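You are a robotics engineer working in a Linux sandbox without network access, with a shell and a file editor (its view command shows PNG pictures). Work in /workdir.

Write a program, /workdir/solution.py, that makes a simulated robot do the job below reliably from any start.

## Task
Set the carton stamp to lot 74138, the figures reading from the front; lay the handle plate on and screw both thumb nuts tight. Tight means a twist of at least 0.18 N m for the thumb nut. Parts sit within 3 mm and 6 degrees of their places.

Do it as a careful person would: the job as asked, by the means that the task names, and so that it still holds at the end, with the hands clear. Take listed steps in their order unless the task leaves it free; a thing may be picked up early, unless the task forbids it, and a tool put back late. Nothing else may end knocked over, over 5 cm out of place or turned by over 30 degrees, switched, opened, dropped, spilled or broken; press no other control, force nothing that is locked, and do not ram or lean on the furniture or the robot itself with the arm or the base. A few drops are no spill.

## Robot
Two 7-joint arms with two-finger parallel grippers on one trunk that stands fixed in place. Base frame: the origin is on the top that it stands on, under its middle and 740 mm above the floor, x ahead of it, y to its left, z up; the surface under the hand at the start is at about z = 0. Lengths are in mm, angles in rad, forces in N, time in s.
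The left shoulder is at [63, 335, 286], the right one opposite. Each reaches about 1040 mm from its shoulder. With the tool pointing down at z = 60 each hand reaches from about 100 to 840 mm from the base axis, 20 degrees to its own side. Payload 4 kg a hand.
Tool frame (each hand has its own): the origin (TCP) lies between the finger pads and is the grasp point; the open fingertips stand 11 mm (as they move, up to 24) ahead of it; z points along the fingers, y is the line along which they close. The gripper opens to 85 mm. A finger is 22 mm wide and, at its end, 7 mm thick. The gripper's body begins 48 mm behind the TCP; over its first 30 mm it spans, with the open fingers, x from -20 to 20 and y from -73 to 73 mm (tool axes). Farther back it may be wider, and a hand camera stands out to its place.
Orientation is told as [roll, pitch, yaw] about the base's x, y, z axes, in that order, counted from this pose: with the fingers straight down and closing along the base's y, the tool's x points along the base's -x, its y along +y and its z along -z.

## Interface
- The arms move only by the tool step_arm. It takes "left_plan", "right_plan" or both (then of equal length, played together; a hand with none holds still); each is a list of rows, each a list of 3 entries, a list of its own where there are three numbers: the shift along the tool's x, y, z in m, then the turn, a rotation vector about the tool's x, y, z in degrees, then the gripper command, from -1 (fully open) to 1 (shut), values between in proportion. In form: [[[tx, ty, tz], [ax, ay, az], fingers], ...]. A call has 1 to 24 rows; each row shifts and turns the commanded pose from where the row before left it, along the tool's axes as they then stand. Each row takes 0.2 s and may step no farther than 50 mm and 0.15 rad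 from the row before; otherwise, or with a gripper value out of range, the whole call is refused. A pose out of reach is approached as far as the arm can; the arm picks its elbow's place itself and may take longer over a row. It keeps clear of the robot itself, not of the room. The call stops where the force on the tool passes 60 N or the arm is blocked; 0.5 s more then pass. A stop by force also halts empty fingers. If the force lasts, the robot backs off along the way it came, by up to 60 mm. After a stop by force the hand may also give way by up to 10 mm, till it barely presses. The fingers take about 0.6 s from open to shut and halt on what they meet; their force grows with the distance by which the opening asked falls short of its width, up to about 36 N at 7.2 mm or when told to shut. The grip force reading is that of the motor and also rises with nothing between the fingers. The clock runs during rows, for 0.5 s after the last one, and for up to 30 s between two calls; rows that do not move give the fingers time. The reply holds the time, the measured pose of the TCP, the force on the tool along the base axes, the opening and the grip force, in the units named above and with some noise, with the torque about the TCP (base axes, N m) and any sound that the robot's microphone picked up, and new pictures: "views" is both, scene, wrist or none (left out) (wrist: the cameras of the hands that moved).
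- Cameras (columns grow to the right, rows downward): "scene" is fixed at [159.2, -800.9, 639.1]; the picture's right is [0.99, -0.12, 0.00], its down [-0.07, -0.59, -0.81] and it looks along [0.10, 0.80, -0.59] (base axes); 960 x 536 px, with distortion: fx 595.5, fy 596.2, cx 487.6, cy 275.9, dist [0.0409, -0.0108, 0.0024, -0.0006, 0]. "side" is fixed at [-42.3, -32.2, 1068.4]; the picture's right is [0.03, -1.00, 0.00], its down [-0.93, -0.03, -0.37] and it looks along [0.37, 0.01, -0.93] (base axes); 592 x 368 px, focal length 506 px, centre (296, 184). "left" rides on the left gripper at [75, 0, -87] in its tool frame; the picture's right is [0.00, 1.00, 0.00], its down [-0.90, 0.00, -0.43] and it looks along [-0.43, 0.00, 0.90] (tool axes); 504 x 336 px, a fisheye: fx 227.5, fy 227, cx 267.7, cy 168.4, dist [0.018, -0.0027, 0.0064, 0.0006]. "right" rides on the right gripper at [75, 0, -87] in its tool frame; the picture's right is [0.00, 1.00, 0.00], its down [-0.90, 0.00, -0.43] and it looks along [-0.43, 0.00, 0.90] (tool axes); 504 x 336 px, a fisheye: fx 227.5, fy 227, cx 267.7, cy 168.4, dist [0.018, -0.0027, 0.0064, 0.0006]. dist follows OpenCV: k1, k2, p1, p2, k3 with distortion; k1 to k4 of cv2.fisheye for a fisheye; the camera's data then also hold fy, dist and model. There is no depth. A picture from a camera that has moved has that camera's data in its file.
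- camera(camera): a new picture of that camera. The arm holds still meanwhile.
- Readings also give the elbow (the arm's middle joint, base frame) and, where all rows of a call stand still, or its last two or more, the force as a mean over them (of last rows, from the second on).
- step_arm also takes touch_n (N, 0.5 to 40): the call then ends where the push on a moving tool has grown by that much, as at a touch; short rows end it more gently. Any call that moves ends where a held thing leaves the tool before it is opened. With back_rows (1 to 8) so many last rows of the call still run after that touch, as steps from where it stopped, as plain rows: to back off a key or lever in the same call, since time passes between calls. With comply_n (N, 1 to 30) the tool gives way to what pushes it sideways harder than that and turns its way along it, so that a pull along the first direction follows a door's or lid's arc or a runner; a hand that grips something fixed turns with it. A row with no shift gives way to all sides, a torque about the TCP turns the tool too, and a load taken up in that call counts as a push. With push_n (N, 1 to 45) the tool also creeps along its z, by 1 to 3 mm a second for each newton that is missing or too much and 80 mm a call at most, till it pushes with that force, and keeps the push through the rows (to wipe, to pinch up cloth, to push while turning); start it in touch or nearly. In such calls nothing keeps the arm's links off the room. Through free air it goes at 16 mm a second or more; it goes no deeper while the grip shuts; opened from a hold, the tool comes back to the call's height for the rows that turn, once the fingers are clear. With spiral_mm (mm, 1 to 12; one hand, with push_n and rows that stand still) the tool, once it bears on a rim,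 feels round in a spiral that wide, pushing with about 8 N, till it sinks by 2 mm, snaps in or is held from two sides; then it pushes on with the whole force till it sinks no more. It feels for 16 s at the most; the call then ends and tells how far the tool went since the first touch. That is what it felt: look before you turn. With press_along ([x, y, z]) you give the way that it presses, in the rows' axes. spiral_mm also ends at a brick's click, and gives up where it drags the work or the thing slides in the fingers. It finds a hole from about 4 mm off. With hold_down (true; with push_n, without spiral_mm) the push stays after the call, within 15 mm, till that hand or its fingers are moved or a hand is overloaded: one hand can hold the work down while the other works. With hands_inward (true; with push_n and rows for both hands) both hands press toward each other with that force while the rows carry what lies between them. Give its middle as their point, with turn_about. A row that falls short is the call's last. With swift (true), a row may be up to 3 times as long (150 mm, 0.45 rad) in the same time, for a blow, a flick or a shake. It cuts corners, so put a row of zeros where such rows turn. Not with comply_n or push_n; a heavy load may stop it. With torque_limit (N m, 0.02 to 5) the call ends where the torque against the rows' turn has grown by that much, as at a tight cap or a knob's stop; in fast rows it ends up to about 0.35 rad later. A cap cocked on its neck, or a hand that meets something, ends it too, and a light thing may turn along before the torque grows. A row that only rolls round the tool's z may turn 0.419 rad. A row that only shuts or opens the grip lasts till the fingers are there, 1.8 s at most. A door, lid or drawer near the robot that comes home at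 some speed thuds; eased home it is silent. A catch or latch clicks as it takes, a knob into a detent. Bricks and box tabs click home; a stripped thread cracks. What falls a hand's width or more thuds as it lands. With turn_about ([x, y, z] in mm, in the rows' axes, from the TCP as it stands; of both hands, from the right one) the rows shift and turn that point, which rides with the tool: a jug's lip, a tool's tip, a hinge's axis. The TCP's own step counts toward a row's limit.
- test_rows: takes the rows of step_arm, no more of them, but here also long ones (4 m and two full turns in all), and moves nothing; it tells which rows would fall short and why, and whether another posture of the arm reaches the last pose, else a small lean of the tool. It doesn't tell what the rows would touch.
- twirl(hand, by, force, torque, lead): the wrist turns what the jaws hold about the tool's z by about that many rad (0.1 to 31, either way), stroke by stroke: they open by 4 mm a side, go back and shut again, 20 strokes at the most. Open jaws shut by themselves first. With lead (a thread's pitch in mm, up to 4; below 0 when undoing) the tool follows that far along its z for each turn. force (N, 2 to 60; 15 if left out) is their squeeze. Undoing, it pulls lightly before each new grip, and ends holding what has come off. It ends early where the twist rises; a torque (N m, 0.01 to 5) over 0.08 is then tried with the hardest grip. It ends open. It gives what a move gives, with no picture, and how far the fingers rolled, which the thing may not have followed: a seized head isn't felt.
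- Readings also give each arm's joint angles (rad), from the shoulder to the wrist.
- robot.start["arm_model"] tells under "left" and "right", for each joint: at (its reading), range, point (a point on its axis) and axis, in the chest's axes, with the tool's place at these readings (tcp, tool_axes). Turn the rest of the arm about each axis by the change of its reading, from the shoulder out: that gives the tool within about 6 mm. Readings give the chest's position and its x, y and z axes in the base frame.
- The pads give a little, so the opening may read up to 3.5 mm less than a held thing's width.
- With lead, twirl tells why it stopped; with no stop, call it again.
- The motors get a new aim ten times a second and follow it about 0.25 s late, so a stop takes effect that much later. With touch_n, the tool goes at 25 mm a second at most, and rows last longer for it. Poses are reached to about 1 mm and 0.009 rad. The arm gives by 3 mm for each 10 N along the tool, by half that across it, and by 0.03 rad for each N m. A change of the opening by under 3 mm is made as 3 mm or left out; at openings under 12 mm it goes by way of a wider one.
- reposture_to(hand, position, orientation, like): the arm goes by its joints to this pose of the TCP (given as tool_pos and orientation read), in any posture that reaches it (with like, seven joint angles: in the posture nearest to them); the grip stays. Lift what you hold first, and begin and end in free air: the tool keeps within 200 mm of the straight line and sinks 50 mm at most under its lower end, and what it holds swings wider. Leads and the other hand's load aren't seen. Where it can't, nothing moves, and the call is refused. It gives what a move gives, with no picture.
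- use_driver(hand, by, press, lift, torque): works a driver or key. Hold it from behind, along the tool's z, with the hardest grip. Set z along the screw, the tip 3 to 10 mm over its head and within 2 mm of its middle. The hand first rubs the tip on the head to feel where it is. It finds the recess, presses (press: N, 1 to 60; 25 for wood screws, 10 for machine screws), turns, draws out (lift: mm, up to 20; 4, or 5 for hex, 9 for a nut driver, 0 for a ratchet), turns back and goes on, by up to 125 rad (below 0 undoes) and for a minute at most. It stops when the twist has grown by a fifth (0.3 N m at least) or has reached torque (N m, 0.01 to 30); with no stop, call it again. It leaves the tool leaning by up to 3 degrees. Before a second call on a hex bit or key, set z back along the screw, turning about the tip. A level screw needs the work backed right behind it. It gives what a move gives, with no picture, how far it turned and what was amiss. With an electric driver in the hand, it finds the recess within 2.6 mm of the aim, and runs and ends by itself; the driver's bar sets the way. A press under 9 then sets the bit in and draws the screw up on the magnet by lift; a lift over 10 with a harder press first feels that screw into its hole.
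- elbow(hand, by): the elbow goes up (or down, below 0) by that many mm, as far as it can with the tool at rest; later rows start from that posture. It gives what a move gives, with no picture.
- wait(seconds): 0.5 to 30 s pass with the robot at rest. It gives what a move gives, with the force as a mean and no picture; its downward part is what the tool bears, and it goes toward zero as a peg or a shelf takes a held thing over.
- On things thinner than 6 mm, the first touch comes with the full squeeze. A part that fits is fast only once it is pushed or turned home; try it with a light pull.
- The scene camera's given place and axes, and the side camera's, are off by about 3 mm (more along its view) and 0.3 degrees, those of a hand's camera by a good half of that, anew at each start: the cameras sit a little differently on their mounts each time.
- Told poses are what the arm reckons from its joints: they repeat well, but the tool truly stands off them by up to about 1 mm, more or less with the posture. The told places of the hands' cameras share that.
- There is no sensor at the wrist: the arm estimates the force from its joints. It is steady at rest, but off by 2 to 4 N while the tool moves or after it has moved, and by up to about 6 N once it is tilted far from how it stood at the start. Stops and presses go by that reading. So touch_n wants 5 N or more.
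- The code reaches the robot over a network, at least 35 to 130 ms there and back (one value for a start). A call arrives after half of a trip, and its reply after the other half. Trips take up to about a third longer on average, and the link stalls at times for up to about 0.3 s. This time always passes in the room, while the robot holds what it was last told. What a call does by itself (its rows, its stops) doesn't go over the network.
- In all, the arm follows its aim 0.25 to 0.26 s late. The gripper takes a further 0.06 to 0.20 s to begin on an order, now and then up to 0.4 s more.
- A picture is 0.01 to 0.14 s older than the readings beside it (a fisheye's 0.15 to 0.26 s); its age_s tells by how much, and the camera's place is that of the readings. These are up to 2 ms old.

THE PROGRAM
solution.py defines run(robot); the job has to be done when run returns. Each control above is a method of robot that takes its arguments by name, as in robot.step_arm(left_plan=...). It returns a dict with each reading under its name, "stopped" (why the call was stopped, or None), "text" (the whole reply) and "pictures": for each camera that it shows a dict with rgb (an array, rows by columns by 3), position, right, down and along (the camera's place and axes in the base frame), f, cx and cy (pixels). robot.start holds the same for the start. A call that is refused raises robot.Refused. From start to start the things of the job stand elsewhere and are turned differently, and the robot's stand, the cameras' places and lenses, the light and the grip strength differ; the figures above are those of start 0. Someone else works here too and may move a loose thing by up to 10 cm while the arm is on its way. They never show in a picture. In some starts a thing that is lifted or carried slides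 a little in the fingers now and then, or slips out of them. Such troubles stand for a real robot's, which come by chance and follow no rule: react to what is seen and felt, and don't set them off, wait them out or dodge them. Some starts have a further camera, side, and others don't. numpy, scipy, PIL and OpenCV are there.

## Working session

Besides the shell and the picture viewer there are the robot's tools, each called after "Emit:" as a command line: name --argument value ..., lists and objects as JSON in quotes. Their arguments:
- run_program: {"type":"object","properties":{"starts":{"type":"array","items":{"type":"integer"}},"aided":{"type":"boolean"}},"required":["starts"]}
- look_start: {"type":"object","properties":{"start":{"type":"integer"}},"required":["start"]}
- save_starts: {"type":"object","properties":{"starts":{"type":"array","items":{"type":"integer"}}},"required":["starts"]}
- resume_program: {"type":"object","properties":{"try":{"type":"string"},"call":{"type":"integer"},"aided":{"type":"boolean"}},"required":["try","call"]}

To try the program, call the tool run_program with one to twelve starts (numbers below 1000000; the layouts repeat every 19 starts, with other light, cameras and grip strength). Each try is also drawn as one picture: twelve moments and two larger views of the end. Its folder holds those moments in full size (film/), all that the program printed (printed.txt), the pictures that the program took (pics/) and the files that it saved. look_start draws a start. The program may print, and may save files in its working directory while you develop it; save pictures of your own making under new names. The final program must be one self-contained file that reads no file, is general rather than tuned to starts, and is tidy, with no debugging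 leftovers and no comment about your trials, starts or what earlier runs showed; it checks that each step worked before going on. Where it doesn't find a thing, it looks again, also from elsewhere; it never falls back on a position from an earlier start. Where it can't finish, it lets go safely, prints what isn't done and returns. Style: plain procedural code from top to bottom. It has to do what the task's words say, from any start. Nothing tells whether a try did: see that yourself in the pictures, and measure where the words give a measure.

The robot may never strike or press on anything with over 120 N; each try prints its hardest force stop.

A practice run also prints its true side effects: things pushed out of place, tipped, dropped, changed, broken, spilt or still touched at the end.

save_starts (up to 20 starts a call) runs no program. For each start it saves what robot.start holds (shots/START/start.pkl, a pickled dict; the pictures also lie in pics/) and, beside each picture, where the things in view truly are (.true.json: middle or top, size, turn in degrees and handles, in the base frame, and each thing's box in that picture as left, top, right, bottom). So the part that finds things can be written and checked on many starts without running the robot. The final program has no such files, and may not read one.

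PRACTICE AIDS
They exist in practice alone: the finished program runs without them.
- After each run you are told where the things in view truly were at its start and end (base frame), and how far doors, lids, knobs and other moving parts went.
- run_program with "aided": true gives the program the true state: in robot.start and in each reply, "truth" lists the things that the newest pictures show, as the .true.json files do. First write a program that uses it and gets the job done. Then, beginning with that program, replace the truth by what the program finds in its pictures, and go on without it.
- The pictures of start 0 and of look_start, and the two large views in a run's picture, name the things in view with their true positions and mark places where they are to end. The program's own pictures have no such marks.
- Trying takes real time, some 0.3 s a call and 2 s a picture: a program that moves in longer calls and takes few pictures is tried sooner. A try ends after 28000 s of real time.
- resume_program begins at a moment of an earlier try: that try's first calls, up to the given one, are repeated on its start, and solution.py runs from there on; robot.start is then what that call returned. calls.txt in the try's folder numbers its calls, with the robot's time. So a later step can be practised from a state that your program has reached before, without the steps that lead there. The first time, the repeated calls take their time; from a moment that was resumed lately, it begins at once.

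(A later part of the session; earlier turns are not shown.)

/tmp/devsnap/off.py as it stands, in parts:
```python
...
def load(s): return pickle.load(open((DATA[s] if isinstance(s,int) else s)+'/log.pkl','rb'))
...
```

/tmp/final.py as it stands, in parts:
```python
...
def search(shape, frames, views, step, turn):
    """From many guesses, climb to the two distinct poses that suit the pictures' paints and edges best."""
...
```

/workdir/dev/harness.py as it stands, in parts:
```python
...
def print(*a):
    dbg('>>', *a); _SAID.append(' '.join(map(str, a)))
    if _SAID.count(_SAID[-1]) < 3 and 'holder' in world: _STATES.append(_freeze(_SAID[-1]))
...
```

Emit:
run_program --starts '[2000,2001,2002,2003,2004,2005]' --aided false

```text
start 2000: the program ran to its end; ended at 1439 s after 817 calls; force stops 0; side effects: none; picture: runs/020_start2000/film.png
truly, at the start (base frame, mm): figure seven type middle [318.0, 210.0, 31.0], turned -90.0 degrees; figure four type middle [360.0, 106.0, 20.0], turned 6.0 degrees; figure one type middle [234.0, 355.0, 13.0], turned -11.0 degrees; figure three type middle [388.0, 130.0, 13.0], turned -79.0 degrees; figure eight type middle [152.0, 119.0, 10.0], turned 168.0 degrees; handle plate middle [328.0, -382.0, 48.0], turned 109.0 degrees; thumb nut middle [246.0, -313.0, 16.0], turned -59.0 degrees; thumb nut middle [255.0, -372.0, 16.0], turned -172.0 degrees; stamp leaflet middle [513.0, 61.0, 133.0], turned -95.0 degrees; type holder middle [298.0, -70.0, 41.0], turned -90.0 degrees; setting cradle middle [298.0, -70.0, 12.0], turned -90.0 degrees; figure zero type middle [318.0, 260.0, 31.0], turned -90.0 degrees; figure two type middle [318.0, 110.0, 31.0], turned -90.0 degrees; figure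 five type middle [248.0, 210.0, 31.0], turned -90.0 degrees; type rack middle [283.0, 185.0, 11.0], turned -90.0 degrees; stamp parts board middle [287.0, -310.0, 9.0], turned -90.0 degrees
truly, at the end (base frame, mm): figure seven type middle [298.0, -28.0, 27.0], turned -90.0 degrees; figure four type middle [298.0, -49.0, 27.0], turned -90.0 degrees; figure one type middle [298.0, -70.0, 27.0], turned -90.0 degrees; figure three type middle [298.0, -91.0, 27.0], turned -90.0 degrees; figure eight type middle [298.0, -112.0, 26.0], turned -90.0 degrees; handle plate middle [298.0, -69.0, 78.0], turned 89.0 degrees; thumb nut middle [298.0, 10.0, 62.0], turned -45.0 degrees; thumb nut middle [298.0, -150.0, 61.0], turned 157.0 degrees
the right hand did not get where it was sent (stopped in row 3 (right hand): the held thing left the tool; the commanded pose is now the measured one)
the right hand did not get where it was sent (stopped in row 3 (right hand): the held thing left the tool; the commanded pose is now the measured one)
the plate does not go into its seat
the nut did not turn on its stud as it should (it turns too hard, or the strokes slip, at about 0.20 N m)
The stamp is set to lot 74138, with the plate on and both nuts tight.

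start 2001: the program ran to its end; ended at 1603 s after 914 calls; force stops 0; side effects: none; picture: runs/020_start2001/film.png
truly, at the start (base frame, mm): figure seven type middle [478.0, 196.0, 20.0], turned -77.0 degrees; figure four type middle [461.0, 150.0, 10.0], turned 76.0 degrees; figure one type middle [298.0, 260.0, 31.0], turned -90.0 degrees; figure three type middle [223.0, 270.0, 10.0], turned -34.0 degrees; figure eight type middle [298.0, 110.0, 31.0], turned -90.0 degrees; handle plate middle [255.0, -480.0, 15.0], turned -179.0 degrees; thumb nut middle [333.0, -362.0, 16.0], turned -145.0 degrees; thumb nut middle [294.0, -237.0, 16.0], turned -171.0 degrees; stamp leaflet middle [589.0, -54.0, 133.0], turned -85.0 degrees; type holder middle [348.0, -70.0, 41.0], turned -90.0 degrees; setting cradle middle [348.0, -70.0, 12.0], turned -90.0 degrees; figure zero type middle [368.0, 260.0, 31.0], turned -90.0 degrees; figure five type middle [298.0, 210.0, 31.0], turned -90.0 degrees; figure two type middle [368.0, 110.0, 31.0], turned -90.0 degrees; type rack middle [333.0, 185.0, 11.0], turned -90.0 degrees; stamp parts board middle [338.0, -321.0, 9.0], turned -91.0 degrees
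truly, at the end (base frame, mm): figure seven type middle [349.0, -28.0, 27.0], turned -90.0 degrees; figure four type middle [348.0, -49.0, 27.0], turned -90.0 degrees; figure one type middle [348.0, -70.0, 27.0], turned -91.0 degrees; figure three type middle [348.0, -91.0, 27.0], turned -90.0 degrees; figure eight type middle [348.0, -112.0, 26.0], turned -91.0 degrees; handle plate middle [348.0, -71.0, 78.0], turned 89.0 degrees; thumb nut middle [348.0, -150.0, 61.0], turned 149.0 degrees; thumb nut middle [349.0, 10.0, 62.0], turned -58.0 degrees
the fingers met something on their way down to the type
the fingers met something on their way down to the type
the fingers met something on their way down to the type
a type is missing; looking over the table again
The stamp is set to lot 74138, with the plate on and both nuts tight.

start 2002: the program ran to its end; ended at 1214 s after 658 calls; force stops 0; side effects: none; picture: runs/020_start2002/film.png
truly, at the start (base frame, mm): figure seven type middle [368.0, 310.0, 31.0], turned -90.0 degrees; figure four type middle [481.0, 255.0, 20.0], turned -90.0 degrees; figure one type middle [298.0, 360.0, 31.0], turned -90.0 degrees; figure three type middle [208.0, 243.0, 10.0], turned -163.0 degrees; figure eight type middle [208.0, 163.0, 10.0], turned -171.0 degrees; handle plate middle [406.0, -255.0, 50.0], turned -89.0 degrees; thumb nut middle [297.0, -188.0, 16.0], turned 91.0 degrees; thumb nut middle [249.0, -318.0, 8.0], turned 101.0 degrees; figure zero type middle [368.0, 360.0, 31.0], turned -90.0 degrees; figure five type middle [298.0, 310.0, 31.0], turned -90.0 degrees; type rack middle [333.0, 285.0, 11.0], turned -90.0 degrees; type holder middle [348.0, 30.0, 41.0],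 turned -90.0 degrees; figure two type middle [368.0, 210.0, 31.0], turned -90.0 degrees; stamp leaflet middle [581.0, 33.0, 133.0], turned -85.0 degrees; setting cradle middle [348.0, 30.0, 12.0], turned -90.0 degrees; stamp parts board middle [371.0, -255.0, 9.0], turned -89.0 degrees
truly, at the end (base frame, mm): figure seven type middle [348.0, 73.0, 26.0], turned -90.0 degrees; figure four type middle [348.0, 52.0, 27.0], turned -90.0 degrees; figure one type middle [348.0, 31.0, 27.0], turned -90.0 degrees; figure three type middle [349.0, 10.0, 27.0], turned -90.0 degrees; figure eight type middle [349.0, -11.0, 27.0], turned -90.0 degrees; handle plate middle [348.0, 31.0, 78.0], turned -90.0 degrees; thumb nut middle [348.0, 111.0, 61.0], turned 7.0 degrees; thumb nut middle [348.0, -49.0, 62.0], turned 166.0 degrees
the left arm cannot follow its path
the left hand did not get where it was sent (stopped in row 3 (left hand): the held thing left the tool; the commanded pose is now the measured one)
The stamp is set to lot 74138, with the plate on and both nuts tight.

start 2003: the program ran to its end; ended at 1042 s after 555 calls; force stops 0; side effects: none; picture: runs/020_start2003/film.png
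truly, at the start (base frame, mm): figure seven type middle [369.0, 213.0, 31.0], turned -88.0 degrees; figure four type middle [371.0, 163.0, 31.0], turned -88.0 degrees; figure one type middle [293.0, 336.0, 10.0], turned 85.0 degrees; figure three type middle [301.0, 161.0, 31.0], turned -88.0 degrees; figure eight type middle [302.0, 111.0, 31.0], turned -88.0 degrees; handle plate middle [287.0, -409.0, 40.0], turned 162.0 degrees; thumb nut middle [328.0, -279.0, 16.0], turned 88.0 degrees; thumb nut middle [420.0, -272.0, 16.0], turned 71.0 degrees; stamp leaflet middle [616.0, -97.0, 133.0], turned -94.0 degrees; type holder middle [348.0, -70.0, 41.0], turned -90.0 degrees; figure zero type middle [368.0, 263.0, 31.0], turned -88.0 degrees; setting cradle middle [348.0, -70.0, 12.0], turned -90.0 degrees; figure two type middle [372.0, 113.0, 31.0], turned -88.0 degrees; figure five type middle [299.0, 211.0, 31.0], turned -88.0 degrees; type rack middle [335.0, 187.0, 11.0], turned -88.0 degrees; stamp parts board middle [332.0, -346.0, 9.0], turned -105.0 degrees
truly, at the end (base frame, mm): figure seven type middle [347.0, -28.0, 26.0], turned -90.0 degrees; figure four type middle [348.0, -49.0, 26.0], turned -90.0 degrees; figure one type middle [348.0, -70.0, 26.0], turned -90.0 degrees; figure three type middle [348.0, -91.0, 26.0], turned -90.0 degrees; figure eight type middle [348.0, -112.0, 26.0], turned -90.0 degrees; handle plate middle [347.0, -70.0, 78.0], turned 90.0 degrees; thumb nut middle [348.0, -150.0, 61.0], turned 20.0 degrees; thumb nut middle [347.0, 10.0, 61.0], turned 58.0 degrees
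The stamp is set to lot 74138, with the plate on and both nuts tight.

start 2004: the program ran to its end; ended at 1095 s after 587 calls; force stops 0; side effects: none; picture: runs/020_start2004/film.png
truly, at the start (base frame, mm): figure seven type middle [204.0, 302.0, 13.0], turned 1.0 degrees; figure four type middle [412.0, 246.0, 13.0], turned -86.0 degrees; figure one type middle [245.0, 309.0, 31.0], turned -88.0 degrees; figure three type middle [248.0, 209.0, 31.0], turned -88.0 degrees; figure eight type middle [249.0, 159.0, 31.0], turned -88.0 degrees; handle plate middle [332.0, -353.0, 50.0], turned 86.0 degrees; thumb nut middle [257.0, -253.0, 16.0], turned -92.0 degrees; thumb nut middle [365.0, -208.0, 16.0], turned 3.0 degrees; stamp leaflet middle [550.0, -97.0, 133.0], turned -81.0 degrees; figure zero type middle [315.0, 312.0, 31.0], turned -88.0 degrees; type holder middle [298.0, -20.0, 41.0], turned -90.0 degrees; setting cradle middle [298.0, -20.0, 12.0], turned -90.0 degrees; figure two type middle [319.0, 162.0, 31.0], turned -88.0 degrees; figure five type middle [246.0, 259.0, 31.0], turned -88.0 degrees; type rack middle [282.0, 235.0, 11.0], turned -88.0 degrees
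truly, at the end (base frame, mm): figure seven type middle [298.0, 22.0, 26.0], turned -90.0 degrees; figure four type middle [298.0, 1.0, 26.0], turned -90.0 degrees; figure one type middle [298.0, -20.0, 26.0], turned -90.0 degrees; figure three type middle [298.0, -41.0, 26.0], turned -90.0 degrees; figure eight type middle [299.0, -62.0, 26.0], turned -90.0 degrees; handle plate middle [298.0, -19.0, 78.0], turned 90.0 degrees; thumb nut middle [298.0, 60.0, 61.0], turned -164.0 degrees; thumb nut middle [299.0, -100.0, 61.0], turned 28.0 degrees
no hand can take the type where it lies
The stamp is set to lot 74138, with the plate on and both nuts tight.

start 2005: the program ran to its end; ended at 1402 s after 777 calls; force stops 0; side effects: none; picture: runs/020_start2005/film.png
truly, at the start (base frame, mm): figure seven type middle [278.0, -37.0, 20.0], turned 90.0 degrees; figure four type middle [112.0, 135.0, 13.0], turned 81.0 degrees; figure one type middle [255.0, 205.0, 20.0], turned 68.0 degrees; figure three type middle [198.0, 60.0, 31.0], turned -90.0 degrees; figure eight type middle [198.0, 10.0, 31.0], turned -90.0 degrees; handle plate middle [300.0, -489.0, 40.0], turned -124.0 degrees; thumb nut middle [345.0, -302.0, 8.0], turned -144.0 degrees; thumb nut middle [147.0, -528.0, 8.0], turned -108.0 degrees; stamp leaflet middle [507.0, -166.0, 133.0], turned -94.0 degrees; stamp parts board middle [229.0, -420.0, 9.0], turned -86.0 degrees; type holder middle [248.0, -170.0, 41.0], turned -90.0 degrees; setting cradle middle [248.0, -170.0, 12.0], turned -90.0 degrees; figure two type middle [268.0, 10.0, 31.0], turned -90.0 degrees; figure zero type middle [268.0, 160.0, 31.0], turned -90.0 degrees; type rack middle [233.0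, 85.0, 11.0], turned -90.0 degrees; figure five type middle [198.0, 110.0, 31.0], turned -90.0 degrees
truly, at the end (base frame, mm): figure seven type middle [248.0, -128.0, 26.0], turned -90.0 degrees; figure four type middle [247.0, -148.0, 27.0], turned -90.0 degrees; figure one type middle [248.0, -169.0, 27.0], turned -90.0 degrees; figure three type middle [248.0, -190.0, 27.0], turned -90.0 degrees; figure eight type middle [248.0, -211.0, 27.0], turned -90.0 degrees; handle plate middle [248.0, -170.0, 78.0], turned -90.0 degrees; thumb nut middle [247.0, -89.0, 61.0], turned 112.0 degrees; thumb nut middle [248.0, -249.0, 62.0], turned -34.0 degrees
the right hand did not get where it was sent (stopped in row 13 (right hand): the held thing left the tool; the commanded pose is now the measured one)
the left hand did not get where it was sent (stopped in row 6 (left hand): the held thing left the tool; the commanded pose is now the measured one)
the left hand did not get where it was sent (stopped in row 4 (left hand): the held thing left the tool; the commanded pose is now the measured one)
the right hand did not get where it was sent (stopped in row 15 (right hand): the held thing left the tool; the commanded pose is now the measured one)
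the nut did not turn on its stud as it should (it turns too hard, or the strokes slip, at about 0.18 N m)
The stamp is set to lot 74138, with the plate on and both nuts tight.
```

```bash
cd /workdir; cat runs/020_start2000/printed.txt; grep -n twirl runs/020_start2000/calls.txt; ls runs/020_start2000 runs/020_start2000/film; ls runs/020_start2000/pics | wc -l; df -h /workdir | tail -1; du -sh runs
```

```text
the right hand did not get where it was sent (stopped in row 3 (right hand): the held thing left the tool; the commanded pose is now the measured one)
the right hand did not get where it was sent (stopped in row 3 (right hand): the held thing left the tool; the commanded pose is now the measured one)
the plate does not go into its seat
the nut did not turn on its stud as it should (it turns too hard, or the strokes slip, at about 0.20 N m)
The stamp is set to lot 74138, with the plate on and both nuts tight.
646:646 940.6 s twirl
648:648 1013.5 s twirl
699:699 1127.8 s twirl
701:701 1200.7 s twirl
720:720 1262.7 s twirl
739:739 1312.7 s twirl
762:762 1352.8 s twirl
781:781 1387.9 s twirl
800:800 1418.0 s twirl
runs/020_start2000:
calls.txt
film
film.png
pics
printed.txt
solution.py

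runs/020_start2000/film:
00_0s.png
01_68s.png
02_108s.png
03_143s.png
04_200s.png
05_301s.png
06_431s.png
07_594s.png
08_830s.png
09_1014s.png
10_1265s.png
11_1439s.png
300
/dev/vda        252G  6.4G   75G   8% /
4.9G	runs
```

View /workdir/runs/020_start2000/film.png

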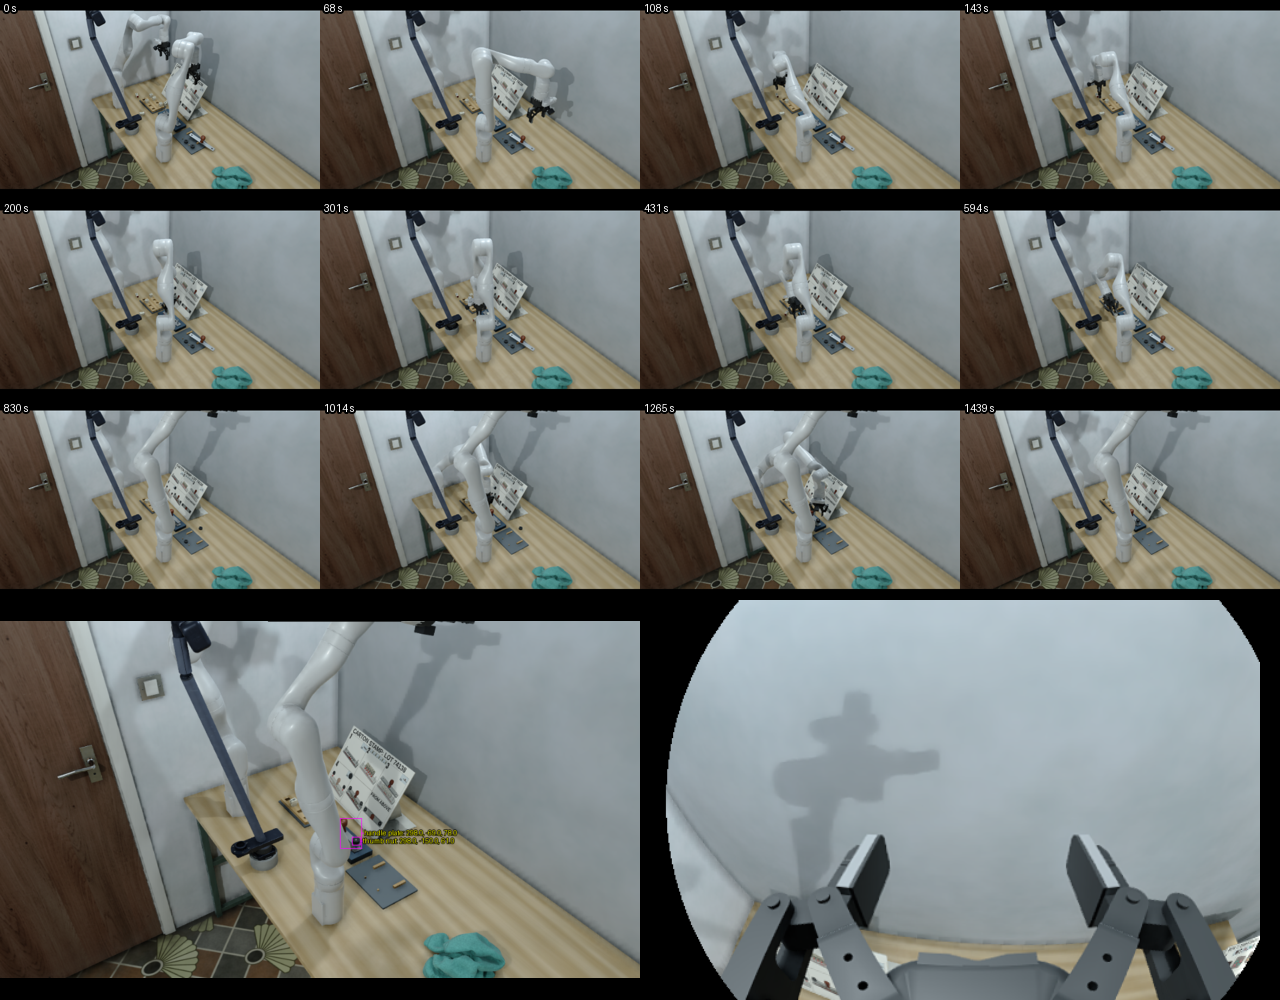

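```bash
cd /workdir; for r in runs/01[5-8]_start*; do echo "$r: $(grep 'twirl' $r/debug.txt | grep "'by': 18" | sed -E 's/.*g=[0-9.]+ F=\[[^]]*\]//; s/\[[-0-9. ]+\]$//; s/stops so far: [0-9]+//; s/the commanded pose.*//' | cut -c1-120 | tr '\n' '|')"; done | cut -c1-520
```

```text
runs/015_start9: 
runs/016_start9: 
runs/017_start0:  fingers rolled: 7.941 strokes: 5 stopped: the twist at the wrist rose to the torque asked for | fingers rolled: 4.643 strokes: 6 stopped: the twist at the wrist rose to the torque asked for | fingers rolled: 0.035 strokes: 2 stopped: the twist at the wrist rose to the torque asked for |
runs/017_start1:  fingers rolled: 8.308 strokes: 5 stopped: the twist at the wrist rose to the torque asked for | fingers rolled: 3.543 strokes: 4 stopped: the twist at the wrist rose to the torque asked for | fingers rolled: 0.017 strokes: 2 stopped: the twist at the wrist rose to the torque asked for |
runs/017_start12:  fingers rolled: 8.779 strokes: 5 stopped: the twist at the wrist rose to the torque asked for | fingers rolled: 3.648 strokes: 6 stopped: the twist at the wrist rose to the torque asked for | fingers rolled: 0.314 strokes: 2 stopped: the twist at the wrist rose to the torque asked for |
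runs/017_start15:  fingers rolled: 7.854 strokes: 5 stopped: the twist at the wrist rose to the torque asked for | fingers rolled: 4.992 strokes: 7 stopped: the twist at the wrist rose to the torque asked for | fingers rolled: 0.297 strokes: 2 stopped: the twist at the wrist rose to the torque asked for |
runs/017_start18:  fingers rolled: 7.208 strokes: 5 stopped: the twist at the wrist rose to the torque asked for | fingers rolled: 5.114 strokes: 4 stopped: the twist at the wrist rose to the torque asked for | fingers rolled: 0.017 strokes: 2 stopped: the twist at the wrist rose to the torque asked for |
runs/017_start2:  fingers rolled: 5.637 strokes: 5 stopped: the twist at the wrist rose to the torque asked for | fingers rolled: 3.91 strokes: 6 stopped: the twist at the wrist rose to the torque asked for | fingers rolled: 0.035 strokes: 2 stopped: the twist at the wrist rose to the torque asked for |
runs/018_start101:  fingers rolled: 8.954 strokes: 6 stopped: the twist at the wrist rose to the torque asked for | fingers rolled: 3.473 strokes: 4 stopped: it turns too hard, or the strokes slip, at about 0.25 N m | fingers rolled: 0.663 strokes: 2 stopped: the twist at the wrist rose to the torque asked for |
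runs/018_start102:  fingers rolled: 10.35 strokes: 6 stopped: the twist at the wrist rose to the torque asked for | fingers rolled: 3.56 strokes: 5 stopped: the twist at the wrist rose to the torque asked for | fingers rolled: 0.733 strokes: 2 stopped: the twist at the wrist rose to the torque asked for |
runs/018_start103:  fingers rolled: 8.762 strokes: 6 stopped: the twist at the wrist rose to the torque asked for | fingers rolled: 4.311 strokes: 6 stopped: the twist at the wrist rose to the torque asked for | fingers rolled: 0.0 strokes: 2 stopped: the twist at the wrist rose to the torque asked for |
runs/018_start104:   fingers rolled: 6.685 strokes: 5 stopped: the twist at the wrist rose to the torque asked for |  fingers rolled: 4.503 strokes: 3 stopped: the twist at the wrist rose to the torque asked for |  fingers rolled: 0.017 strokes: 2 stopped: the twist at the wrist rose to the torque asked for |
runs/018_start105:  fingers rolled: 6.161 strokes: 5 stopped: the twist at the wrist rose to the torque asked for | fingers rolled: 5.044 strokes: 6 stopped: the twist at the wrist rose to the torque asked for | fingers rolled: 0.035 strokes: 2 stopped: the twist at the wrist rose to the torque asked for |
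runs/018_start106:  fingers rolled: 6.301 strokes: 5 stopped: the twist at the wrist rose to the torque asked for | fingers rolled: 3.735 strokes: 3 stopped: the twist at the wrist rose to the torque asked for | fingers rolled: 0.035 strokes: 2 stopped: the twist at the wrist rose to the torque asked for | fingers rolled: 0.209 strokes: 2 stopped: the twist at the wrist rose to the torque asked for |
```

```bash
cd /workdir; grep -n "twirl\|TORQUE\|torque\|stamp is set" runs/018_start101/debug.txt | cut -c1-330 | tail -22; cat runs/018_start101/printed.txt | cut -c1-300; diff <(cat dev_old6/p[0-9]*.py 2>/dev/null| tail -5) <(echo) | head -3; tail -40 runs/018_start101/solution.py
```

```text
975:TORQUE 1 3.114 [0.03, 0.02, 0.08] [-49.0, 127.0]
977:TORQUE 1 3.101 [0.13, -0.05, 0.25] [-49.0, 127.0]
979:TORQUE 1 3.096 [0.43, -0.11, 0.2] [-49.0, 127.0]
981:TORQUE 1 3.088 [0.33, -0.18, 0.12] [-49.0, 127.0]
983:TORQUE 1 3.072 [0.15, -0.2, 0.05] [-49.0, 127.0]
985:TORQUE 1 3.065 [0.3, -0.25, 0.11] [-49.0, 127.0]
987:TORQUE -1 3.065 [0.19, -0.23, 0.03] [-49.0, 127.0]
989:TORQUE -1 3.075 [0.12, -0.28, -0.2] [-48.0, 127.0]
991:TORQUE -1 3.084 [-0.01, -0.35, -0.22] [-48.0, 128.0]
993:TORQUE -1 3.091 [-0.09, -0.27, -0.21] [-48.0, 128.0]
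995:TORQUE -1 3.1 [-0.22, -0.24, -0.14] [-48.0, 128.0]
997:TORQUE -1 3.109 [-0.13, -0.27, 0.02] [-48.0, 128.0]
999:TORQUE -1 3.119 [-0.05, -0.21, -0.24] [-48.0, 128.0]
1001:TORQUE -1 3.13 [-0.14, -0.25, -0.18] [-48.0, 128.0]
1003:TORQUE -1 3.137 [-0.11, -0.21, -0.18] [-48.0, 128.0]
1005:TORQUE -1 -3.136 [-0.2, -0.26, 0.08] [-48.0, 128.0]
1007:TORQUE -1 -3.129 [-0.28, -0.2, -0.19] [-48.0, 128.0]
1009:TORQUE -1 -3.122 [-0.23, -0.15, -0.27] [-48.0, 128.0]
1011:TORQUE -1 -3.114 [-0.29, -0.14, -0.07] [-48.0, 128.0]
1013:TORQUE -1 -3.108 [-0.25, -0.14, -0.07] [-48.0, 128.0]
1015:TORQUE -1 -3.094 [0.03, -0.16, 0.01] [-48.0, 128.0]
1017:TORQUE -1 -3.087 [-0.05, -0.16, -0.11] [-48.0, 128.0]
real 3167 cpu 268 MB 581 | the right hand did not get where it was sent (stopped in row 3 (right hand): the held thing left the tool; the commanded pose is now the measured one) | The stamp is set to lot 74138, with the plate on and both nuts tight.
1,5c1
<             steps.pop(0)
<     except (Trouble, robot.Refused) as trouble:
    def __init__(s, r): s.r = r; s.start = r.start; s.Refused = r.Refused
    def __getattr__(s, name):
        f = getattr(s.r, name)
        def g(**k):
            _W.n += 1
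            try: out = f(**k)
            except s.r.Refused as e:
                dbg(f'   [{_W.n}] {name} REFUSED', e, *([k, joints_of(k['hand'])] if 'hand' in k else [])); raise
            if 'truth' in out: _W.truth = out['truth']
            if name == 'test_rows':
                if 'short' in out['text']: dbg(f'   [{_W.n}] test', out['text'][:200])
            elif name != 'camera':
                h = k.get('hand') or ('left' if 'left_plan' in k else 'right' if 'right_plan' in k else 'right')
                extra = {a: b for a, b in k.items() if a not in ('left_plan', 'right_plan', 'hand', 'position', 'orientation', 'like')}
                known = ('left_', 'right_', 'chest', 'time', 'left joints', 'right joints', 'head')
                more = [l for l in out['text'].split('\n') if not l.startswith(known)]
                dbg(f'   [{_W.n}] t={out["time"]} {name} {h[0]} {extra or ""} p={out[h + "_tool_pos"]} o={out[h + "_orientation"]} gap={out[h + "_finger_gap"]} g={out[h + "_grasp_force"]} F={out[h + "_contact_force"]}', *[m[:260] for m in more], *([np.array(out[h + '_joint angles'])] if name in ('twirl', 'reposture_to') else []))
            return out
        return g
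def run(robot):
    t0 = _tm.time()
    try: _run(_W(robot))
    finally:
        _bi.print('real', round(_tm.time() - t0), 'cpu', round(_tm.process_time()), 'MB', __import__('resource').getrusage(0).ru_maxrss // 1024, '|', ' | '.join(_SAID[-2:])[-300:])
        _pk.dump(dict(states=_STATES, log=_LOG, start={k: v for k, v in robot.start.items() if k != 'pictures'}, pictures={h: p for h, p in robot.start.get('pictures', {}).items() if h in HANDS}), open('log.pkl', 'wb'))
_job = _run
def _run(robot):
    _job(robot)
    for nut in things_of('nut'):
        examine(nut)
        choice = plan(nut, nut["frame"] @ pose(about(Z, np.arange(24) * np.pi / 12)), np.zeros(24), True)
        hand = choice['hand']; reach_round(nut, choice)
        r = robot.wait(seconds=2); dbg('TORQUE open', r[hand + '_ft_torque'])
        fingers(hand, 0)
        r = robot.wait(seconds=2); dbg('TORQUE shut', r[hand + '_ft_torque'])
        for sign, n in ((1, 8), (-1, 16)):
            for _ in range(n):
                r = robot.step_arm(**{hand + '_plan': [[[0, 0, 0], [0, 0, 0.25 * sign], 1]] * 2 + [[[0, 0, 0], [0, 0, 0], 1]] * 3})
                dbg('TORQUE', sign, r[hand + '_orientation'][2], r[hand + '_ft_torque'], [t['yaw'] for t in r.get('truth', []) if 'nut' in t['name']])
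        note(hand, r); release(hand)
```

```bash
cd /workdir; grep -n "twirl\|TORQUE\|stamp is set" runs/018_start101/debug.txt | cut -c1-250 | sed -n 1,40p; grep -n "TORQUE open" -B2 runs/018_start101/debug.txt | cut -c1-200; grep -l "strokes slip" runs/*/debug.txt; grep -h "strokes slip" runs/*/debug.txt | cut -c1-300
```

```text
758:   [722] t=1098.0 twirl r {'by': 17.718582566246432, 'torque': 0.3, 'lead': 1.25} p=[347.8, 10.9, 87.2] o=[-0.011, -0.009, 0.344] gap=41.6 g=0.0 F=[0.2, -2.4, -1.9] fingers rolled: 15.882 strokes: 6 [ 1.44  0.74  0.88  1.84 -0.71  0.9  -3.02]
760:   [724] t=1170.6 twirl r {'by': 17.718582566246432, 'torque': 0.3, 'lead': 1.25} p=[346.8, 9.4, 84.0] o=[0.005, 0.004, 0.34] gap=42.1 g=0.0 F=[0.5, -1.6, -2.5] fingers rolled: 15.708 strokes: 6 [ 1.4   0.73  0.83  1.85 -0.69  0.89 -3.03]
813:   [776] t=1289.4 twirl r {'by': 17.718582566246432, 'torque': 0.3, 'lead': 1.25} p=[347.2, -149.8, 87.2] o=[0.002, 0.002, -0.192] gap=41.6 g=0.1 F=[-0.2, -1.4, -2.0] fingers rolled: 13.788 strokes: 5 [ 1.27  0.61  1.02  2.19 -0.79  0.77 -3.05]
815:   [778] t=1362.0 twirl r {'by': 17.718582566246432, 'torque': 0.3, 'lead': 1.25} p=[347.9, -150.5, 83.0] o=[0.0, -0.004, -0.197] gap=41.6 g=0.0 F=[-0.8, -2.4, -2.0] fingers rolled: 15.708 strokes: 6 [ 1.27  0.63  1.02  2.2  -0.81  0.76 -3.04]
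835:   [797] t=1436.0 twirl r {'by': 18.0, 'torque': 0.3, 'lead': 1.25} p=[348.5, -150.0, 81.8] o=[-0.01, 0.009, 2.625] gap=39.1 g=0.0 F=[0.4, -1.4, -2.0] fingers rolled: 8.954 strokes: 6 stopped: the twist at the wrist rose to the torque asked for [
851:   [816] t=1486.3 twirl r {'by': 18.0, 'torque': 0.3, 'lead': 1.25} p=[348.3, 10.0, 85.8] o=[0.0, 0.006, 1.951] gap=41.2 g=0.0 F=[-0.5, -2.0, -2.0] fingers rolled: 3.473 strokes: 4 stopped: it turns too hard, or the strokes slip, at about 0.25 N 
867:   [835] t=1521.6 twirl r {'by': 18.0, 'torque': 0.3, 'lead': 1.25} p=[347.9, -150.7, 82.6] o=[-0.002, 0.0, 2.604] gap=42.1 g=0.2 F=[-0.7, -1.6, -2.4] fingers rolled: 0.663 strokes: 2 stopped: the twist at the wrist rose to the torque asked for [
884:>> The stamp is set to lot 74138, with the plate on and both nuts tight.
898:TORQUE open [0.22, -0.11, 0.01]
901:TORQUE shut [0.07, -0.12, 0.04]
903:TORQUE 1 2.598 [0.06, -0.13, 0.13] [-46.0, 127.0]
905:TORQUE 1 2.592 [0.09, -0.12, 0.12] [-47.0, 127.0]
907:TORQUE 1 2.583 [0.05, -0.12, 0.15] [-47.0, 127.0]
909:TORQUE 1 2.576 [0.06, -0.14, 0.12] [-48.0, 127.0]
911:TORQUE 1 2.567 [0.06, -0.13, 0.13] [-48.0, 127.0]
913:TORQUE 1 2.557 [0.06, -0.13, 0.13] [-49.0, 127.0]
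915:TORQUE 1 2.548 [0.07, -0.14, 0.13] [-49.0, 127.0]
917:TORQUE 1 2.538 [0.06, -0.15, 0.15] [-50.0, 127.0]
919:TORQUE -1 2.538 [0.06, -0.15, 0.03] [-50.0, 127.0]
921:TORQUE -1 2.546 [0.08, -0.15, 0.02] [-50.0, 127.0]
923:TORQUE -1 2.555 [0.1, -0.09, 0.02] [-50.0, 127.0]
925:TORQUE -1 2.564 [0.14, -0.03, 0.04] [-50.0, 127.0]
927:TORQUE -1 2.573 [0.13, -0.04, 0.05] [-50.0, 127.0]
929:TORQUE -1 2.585 [0.15, -0.07, 0.15] [-50.0, 127.0]
931:TORQUE -1 2.595 [0.14, -0.09, 0.18] [-50.0, 127.0]
933:TORQUE -1 2.606 [0.14, -0.11, 0.21] [-50.0, 127.0]
935:TORQUE -1 2.616 [0.21, -0.15, 0.15] [-50.0, 127.0]
937:TORQUE -1 2.618 [0.2, -0.14, 0.15] [-50.0, 127.0]
939:TORQUE -1 2.625 [0.21, -0.12, 0.04] [-50.0, 127.0]
941:TORQUE -1 2.634 [0.2, -0.11, 0.03] [-50.0, 127.0]
943:TORQUE -1 2.64 [0.19, -0.13, 0.03] [-50.0, 127.0]
945:TORQUE -1 2.653 [0.21, -0.14, 0.02] [-49.0, 127.0]
947:TORQUE -1 2.66 [0.24, -0.13, 0.03] [-49.0, 127.0]
949:TORQUE -1 2.669 [0.2, -0.1, 0.04] [-48.0, 128.0]
966:TORQUE open [0.08, -0.03, 0.11]
969:TORQUE shut [0.09, 0.06, 0.0]
971:TORQUE 1 3.126 [-0.06, 0.05, 0.08] [-49.0, 127.0]
973:TORQUE 1 3.119 [0.34, 0.06, 0.05] [-49.0, 127.0]
975:TORQUE 1 3.114 [0.03, 0.02, 0.08] [-49.0, 127.0]
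977:TORQUE 1 3.101 [0.13, -0.05, 0.25] [-49.0, 127.0]
896-   [865] t=1560.1 step_arm r {'touch_n': 10} p=[348.2, 10.1, 82.9] o=[0.0, 0.002, 2.602] gap=48.3 g=0.1 F=[0.1, -1.9, -1.4]
897-   [866] t=1562.7 wait r {'seconds': 2} p=[348.2, 10.1, 83.1] o=[0.0, 0.002, 2.602] gap=48.3 g=0.1 F=[0.1, -2.0, -1.5]
898:TORQUE open [0.22, -0.11, 0.01]
--
964-   [910] t=1628.5 step_arm r {'touch_n': 10} p=[349.2, -149.6, 81.8] o=[0.0, -0.003, 3.127] gap=48.3 g=0.0 F=[-0.8, -1.2, -1.0]
965-   [911] t=1631.1 wait r {'seconds': 2} p=[349.2, -149.6, 82.1] o=[0.0, -0.002, 3.127] gap=48.3 g=0.0 F=[-0.8, -1.2, -1.2]
966:TORQUE open [0.08, -0.03, 0.11]
runs/011_start13/debug.txt
runs/012_start17/debug.txt
runs/012_start4/debug.txt
runs/012_start6/debug.txt
runs/013_start10/debug.txt
runs/013_start6/debug.txt
runs/013_start9/debug.txt
runs/018_start101/debug.txt
   [499] t=993.2 twirl l {'by': 18.0, 'torque': 0.3, 'lead': np.float64(1.25)} p=[298.1, 109.6, 82.5] o=[0.007, 0.01, 0.504] gap=40.0 F=[0.3, -1.1, 0.5] fingers rolled: 3.7 strokes: 4 stopped: it turns too hard, or the strokes slip, at about 0.25 N m
>> the nut did not turn on its stud as it should (it turns too hard, or the strokes slip, at about 0.25 N m)
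   [469] t=936.2 twirl r {'by': 18.0, 'torque': 0.3, 'lead': np.float64(1.25)} p=[347.7, -49.1, 81.7] o=[0.002, 0.002, 1.187] gap=42.2 g=0.1 F=[-1.4, 1.4, -1.3] fingers rolled: 3.822 strokes: 4 stopped: it turns too hard, or the strokes slip, at about 0.26 N m [ 1.19  0.6   0.61  1.99 -0.51  0.71 -2
   [641] t=1140.9 twirl l {'by': 18.0, 'torque': 0.3, 'lead': np.float64(1.25)} p=[247.5, 58.6, 82.7] o=[0.009, -0.005, 0.862] gap=40.8 g=0.0 F=[-0.9, 0.3, -0.7] fingers rolled: 3.264 strokes: 4 stopped: it turns too hard, or the strokes slip, at about 0.19 N m [ 0.54  0.52 -0.56  2.18  0.5   0.59  
>> the nut did not turn on its stud as it should (it turns too hard, or the strokes slip, at about 0.19 N m)
   [1388] t=2237.4 twirl r {'by': 18.0, 'torque': 0.3, 'lead': np.float64(1.25)} p=[347.7, -149.6, 81.0] o=[0.002, 0.002, 2.197] gap=42.0 g=0.1 F=[0.1, -1.8, 1.9] fingers rolled: 3.351 strokes: 4 stopped: it turns too hard, or the strokes slip, at about 0.23 N m [ 0.85  0.47  0.39  2.18 -0.33  0.55 
   [530] t=1291.7 twirl l {'by': 18.0, 'torque': 0.3, 'lead': np.float64(1.25)} p=[247.9, -249.5, 81.6] o=[0.009, -0.007, -0.037] gap=39.6 g=0.1 F=[-0.4, -3.4, 1.4] fingers rolled: 2.007 strokes: 3 stopped: it turns too hard, or the strokes slip, at about 0.27 N m [ 0.98  1.02 -0.64  1.13  0.59  1.1
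   [741] t=1619.2 twirl r {'by': 18.0, 'torque': 0.3, 'lead': np.float64(1.25)} p=[347.5, -149.5, 81.6] o=[0.0, -0.002, 2.114] gap=39.9 g=0.1 F=[-0.1, -0.1, 0.5] fingers rolled: 3.194 strokes: 4 stopped: it turns too hard, or the strokes slip, at about 0.22 N m [ 0.86  0.47  0.41  2.18 -0.35  0.55 -
   [529] t=1313.8 twirl l {'by': 18.0, 'torque': 0.3, 'lead': np.float64(1.25)} p=[298.1, 59.9, 81.8] o=[0.005, 0.003, 0.59] gap=39.8 g=0.0 F=[0.7, -1.4, 2.5] fingers rolled: 4.59 strokes: 5 stopped: it turns too hard, or the strokes slip, at about 0.27 N m [ 0.37  0.59 -0.66  2.08  0.58  0.66  1.13
   [816] t=1486.3 twirl r {'by': 18.0, 'torque': 0.3, 'lead': 1.25} p=[348.3, 10.0, 85.8] o=[0.0, 0.006, 1.951] gap=41.2 g=0.0 F=[-0.5, -2.0, -2.0] fingers rolled: 3.473 strokes: 4 stopped: it turns too hard, or the strokes slip, at about 0.25 N m [ 1.23  0.65  0.54  1.83 -0.45  0.79 -1.65]
```

```bash
cd /workdir; cat > /tmp/t28.py <<'EOF'
import re,glob,numpy as np
np.set_printoptions(precision=2,suppress=True,linewidth=200)
for run in sorted(glob.glob('runs/018_start*')):
    L=open(run+'/debug.txt').read().split('\n'); tw=[]; tests=[]
    for i,l in enumerate(L):
        g=re.search(r"twirl (\w) \{'by': 18.*?p=\[(.*?)\].*rolled: (\S+) strokes: (\d+) stopped: (.{30})",l)
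        if g: tw.append((round(eval(g[2])[1]),float(g[3]),g[5]))
        if l.startswith('TORQUE open'):
            y=eval(re.search(r'p=(\[.*?\])',L[i-1])[1])[1]; tests.append(dict(y=round(y),open=eval(l[12:])[2],rows=[]))
        g=re.match(r'TORQUE (-?1) (\S+) (\[.*?\]) (\[.*\])',l)
        if g: tests[-1]['rows'].append((int(g[1]),float(g[2]),eval(g[3])[2],eval(g[4])))
    print(run)
    for t in tests:
        R=t['rows']; print('  nut y',t['y'],[(r,s[:22]) for y,r,s in tw if abs(y-t['y'])<10],'open',t['open'])
        print('     tz ',np.array([r[2] for r in R]))
        yaws=np.array([r[3] for r in R if len(r[3])==2]); 
        if len(yaws): d=(yaws-yaws[0]+180)%360-180; print('     yaw',d[:,np.abs(d).max(0).argmax()].astype(int), 'hand',np.degrees(np.unwrap([r[1] for r in R])-R[0][1])[[7,-1]])
EOF
python /tmp/t28.py
```

```text
runs/018_start101
  nut y 10 [(3.473, 'it turns too hard, or ')] open 0.01
     tz  [0.13 0.12 0.15 0.12 0.13 0.13 0.13 0.15 0.03 0.02 0.02 0.04 0.05 0.15 0.18 0.21 0.15 0.15 0.04 0.03 0.03 0.02 0.03 0.04]
     yaw [ 0 -1 -1 -2 -2 -3 -3 -4 -4 -4 -4 -4 -4 -4 -4 -4 -4 -4 -4 -4 -4 -3 -3 -2] hand [-3.44  4.07]
  nut y -150 [(8.954, 'the twist at the wrist'), (0.663, 'the twist at the wrist')] open 0.11
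     tz  [ 0.08  0.05  0.08  0.25  0.2   0.12  0.05  0.11  0.03 -0.2  -0.22 -0.21 -0.14  0.02 -0.24 -0.18 -0.18  0.08 -0.19 -0.27 -0.07 -0.07  0.01 -0.11]
     yaw [0 0 0 0 0 0 0 0 0 1 1 1 1 1 1 1 1 1 1 1 1 1 1 1] hand [-3.5   4.02]
runs/018_start102
  nut y -328 [] open -0.04
     tz  [ 0.04  0.15  0.44  0.48  0.47  0.51  0.46  0.49  0.16  0.13 -0.06 -0.06 -0.16 -0.12 -0.16 -0.06 -0.04 -0.11 -0.05 -0.07 -0.11 -0.01 -0.04  0.02]
     yaw [0 0 0 0 0 0 0 0 0 0 1 1 1 1 1 1 1 1 1 1 1 1 1 1] hand [-2.86  4.13]
  nut y -328 [] open -0.04
     tz  [ 0.06  0.14  0.09  0.06  0.11  0.08  0.04  0.09 -0.07 -0.27 -0.29 -0.3  -0.38 -0.34 -0.35 -0.3  -0.3  -0.33 -0.19 -0.33 -0.36 -0.43 -0.23 -0.23]
     yaw [ 0  0  0 -1 -1 -2 -2 -3 -3 -2 -2 -1 -1  0  0  1  1  2  2  3  3  4  4  4] hand [-3.44  4.07]
runs/018_start103
  nut y 10 [(8.762, 'the twist at the wrist'), (0.0, 'the twist at the wrist')] open 0.16
     tz  [ 0.31  0.45  0.55  0.71  0.73  0.6   0.6   0.68  0.39  0.21  0.05 -0.07 -0.11 -0.11 -0.17 -0.08 -0.03 -0.02 -0.05 -0.06 -0.06 -0.08 -0.07 -0.13]
     yaw [ 0  0  0  0 -1 -1 -1 -1 -2 -1 -1 -1 -1 -1 -1 -1 -1 -1 -1 -1 -1 -1 -1 -1] hand [-2.52  3.95]
  nut y -150 [(4.311, 'the twist at the wrist')] open -0.11
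     tz  [-0.25  0.15  0.12  0.29  0.39  0.5   0.6   0.71  0.61  0.37 -0.07  0.02 -0.15 -0.15 -0.05 -0.18 -0.1  -0.03 -0.17 -0.09 -0.07 -0.14 -0.16 -0.02]
     yaw [ 0 -1 -1 -1 -1 -1 -1 -1 -1 -1 -1 -1 -1  0  0  0  0  0  0  0  0  0  1  1] hand [-2.58  3.9 ]
runs/018_start104
  nut y -328 [] open -0.04
     tz  [ 0.07  0.1   0.21  0.18  0.17  0.11  0.07  0.07 -0.12 -0.17 -0.24 -0.2  -0.29 -0.18 -0.3  -0.18 -0.21 -0.25 -0.23 -0.24 -0.21 -0.27 -0.25 -0.21]
     yaw [ 0 -1 -1 -1 -1 -1 -1 -1 -1  0  0  1  1  2  2  3  3  4  4  5  5  6  6  7] hand [-3.38  4.24]
  nut y -328 [] open 0.05
     tz  [ 0.16  0.29  0.32  0.26  0.3   0.36  0.3   0.36 -0.05 -0.04  0.16 -0.12 -0.06 -0.03  0.04 -0.1   0.11  0.01  0.06  0.1   0.13  0.11  0.   -0.06]
     yaw [ 0  0  0  0  0  0 -1 -1  0  0  0  0  0  0  0  0  0  0 -1 -1 -1 -1 -1 -1] hand [-3.55  3.84]
runs/018_start105
  nut y -329 [] open 0.36
     tz  [0.44 0.52 0.89 1.   0.99 0.97 0.96 0.98 0.71 0.42 0.37 0.21 0.24 0.17 0.19 0.17 0.14 0.15 0.16 0.27 0.26 0.29 0.26 0.25]
     yaw [ 0  0  0 -1 -1 -1 -1 -2 -2 -2 -2 -1 -1 -1 -1 -1 -1 -1 -1 -1 -1 -1 -1 -1] hand [-2.46  3.9 ]
  nut y -329 [] open 0.33
     tz  [ 0.34  0.35  0.44  0.45  0.49  0.46  0.47  0.43  0.21  0.14  0.03 -0.02 -0.02 -0.04  0.12  0.11  0.11  0.09  0.18  0.21  0.2   0.19  0.15  0.06]
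     yaw [ 0  0  0 -1 -1 -2 -2 -3 -3 -2 -2 -2 -1  0  0  0  1  1  2  2  3  3  3  4] hand [-3.04  4.01]
runs/018_start106
  nut y -329 [] open 0.18
     tz  [ 0.17  0.2   0.18  0.22  0.27  0.26  0.33  0.38  0.23  0.03 -0.1  -0.26 -0.24 -0.08 -0.23 -0.34 -0.25 -0.15 -0.33 -0.36 -0.35 -0.32 -0.26 -0.24]
     yaw [ 0  0  0  0  0  0  0 -1  0  0  0  1  1  1  1  2  2  2  3  3  3  4  4  5] hand [-3.21  3.72]
  nut y -329 [] open 0.19
     tz  [0.39 0.37 0.45 0.42 0.33 0.31 0.3  0.32 0.16 0.05 0.02 0.03 0.   0.03 0.01 0.07 0.09 0.15 0.09 0.08 0.03 0.12 0.14 0.17]
     yaw [ 0 -1 -1 -1 -2 -2 -2 -3 -3 -3 -2 -2 -2 -2 -2 -2 -2 -2 -1 -1 -1 -1 -1 -1] hand [-3.32  4.01]
```

```bash
cd /workdir; python - <<'EOF'
import re,glob
for run in sorted(glob.glob('runs/018_start*')):
    L=open(run+'/debug.txt').read().split('\n'); out=[]
    for i,l in enumerate(L):
        g=re.search(r"twirl (\w) \{'by': 18.*?p=\[(.*?)\].*rolled: (\S+) strokes: (\d+) stopped: (.{10})",l)
        if g: out.append((g[1],round(eval(g[2])[1]),g[3],g[4],g[5]))
        if l.startswith('TORQUE open'): out.append(('TEST',L[i-2].split()[3],round(eval(re.search(r'p=(\[.*?\])',L[i-2])[1])[1]),re.search(r'gap=\S+ g=\S+',L[i+1])[0]))
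    print(run,out)
EOF
python - <<'EOF'
import pickle
D=pickle.load(open('/workdir/runs/018_start102/log.pkl','rb'))
print([t for t in D['log'][-1]['truth'] if 'nut' in t['name'] or 'plate' in t['name']])
EOF
```

```text
runs/018_start101 [('r', -150, '8.954', '6', 'the twist '), ('r', 10, '3.473', '4', 'it turns t'), ('r', -151, '0.663', '2', 'the twist '), ('TEST', 'r', 10, 'gap=26.9 g=30.0'), ('TEST', 'r', -150, 'gap=27.6 g=29.8')]
runs/018_start102 [('r', 110, '10.35', '6', 'the twist '), ('r', -50, '3.56', '5', 'the twist '), ('r', 110, '0.733', '2', 'the twist '), ('TEST', 'l', 110, 'gap=27.6 g=38.3'), ('TEST', 'l', -51, 'gap=28.0 g=38.6')]
runs/018_start103 [('r', 9, '8.762', '6', 'the twist '), ('r', -150, '4.311', '6', 'the twist '), ('r', 10, '0.0', '2', 'the twist '), ('TEST', 'r', 10, 'gap=26.9 g=41.3'), ('TEST', 'r', -150, 'gap=27.3 g=41.3')]
runs/018_start104 [('l', -98, '6.685', '5', 'the twist '), ('l', 62, '4.503', '3', 'the twist '), ('l', -98, '0.017', '2', 'the twist '), ('TEST', 'l', 60, 'gap=28.0 g=22.6'), ('TEST', 'l', -100, 'gap=26.9 g=22.7')]
runs/018_start105 [('l', -90, '6.161', '5', 'the twist '), ('l', -250, '5.044', '6', 'the twist '), ('l', -89, '0.035', '2', 'the twist '), ('TEST', 'l', -90, 'gap=26.8 g=43.1'), ('TEST', 'l', -250, 'gap=28.0 g=43.0')]
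runs/018_start106 [('l', 111, '6.301', '5', 'the twist '), ('l', -50, '3.735', '3', 'the twist '), ('l', 111, '0.035', '2', 'the twist '), ('l', -50, '0.209', '2', 'the twist '), ('TEST', 'l', 111, 'gap=26.5 g=24.8'), ('TEST', 'l', -50, 'gap=27.5 g=24.1')]
[{'name': 'handle plate', 'centre': [348.0, 30.0, 78.0], 'size': [192.0, 32.0, 64.0], 'yaw': -90.0, 'tilt': 0, 'foot_top_z': [46.0, 110.0]}, {'name': 'thumb nut', 'centre': [348.0, -50.0, 61.0], 'size': [28.0, 28.0, 15.0], 'yaw': 118.0, 'tilt': 0, 'foot_top_z': [54.0, 69.0]}, {'name': 'thumb nut', 'centre': [347.0, 110.0, 61.0], 'size': [28.0, 28.0, 15.0], 'yaw': 23.0, 'tilt': 0, 'foot_top_z': [54.0, 69.0]}]
```

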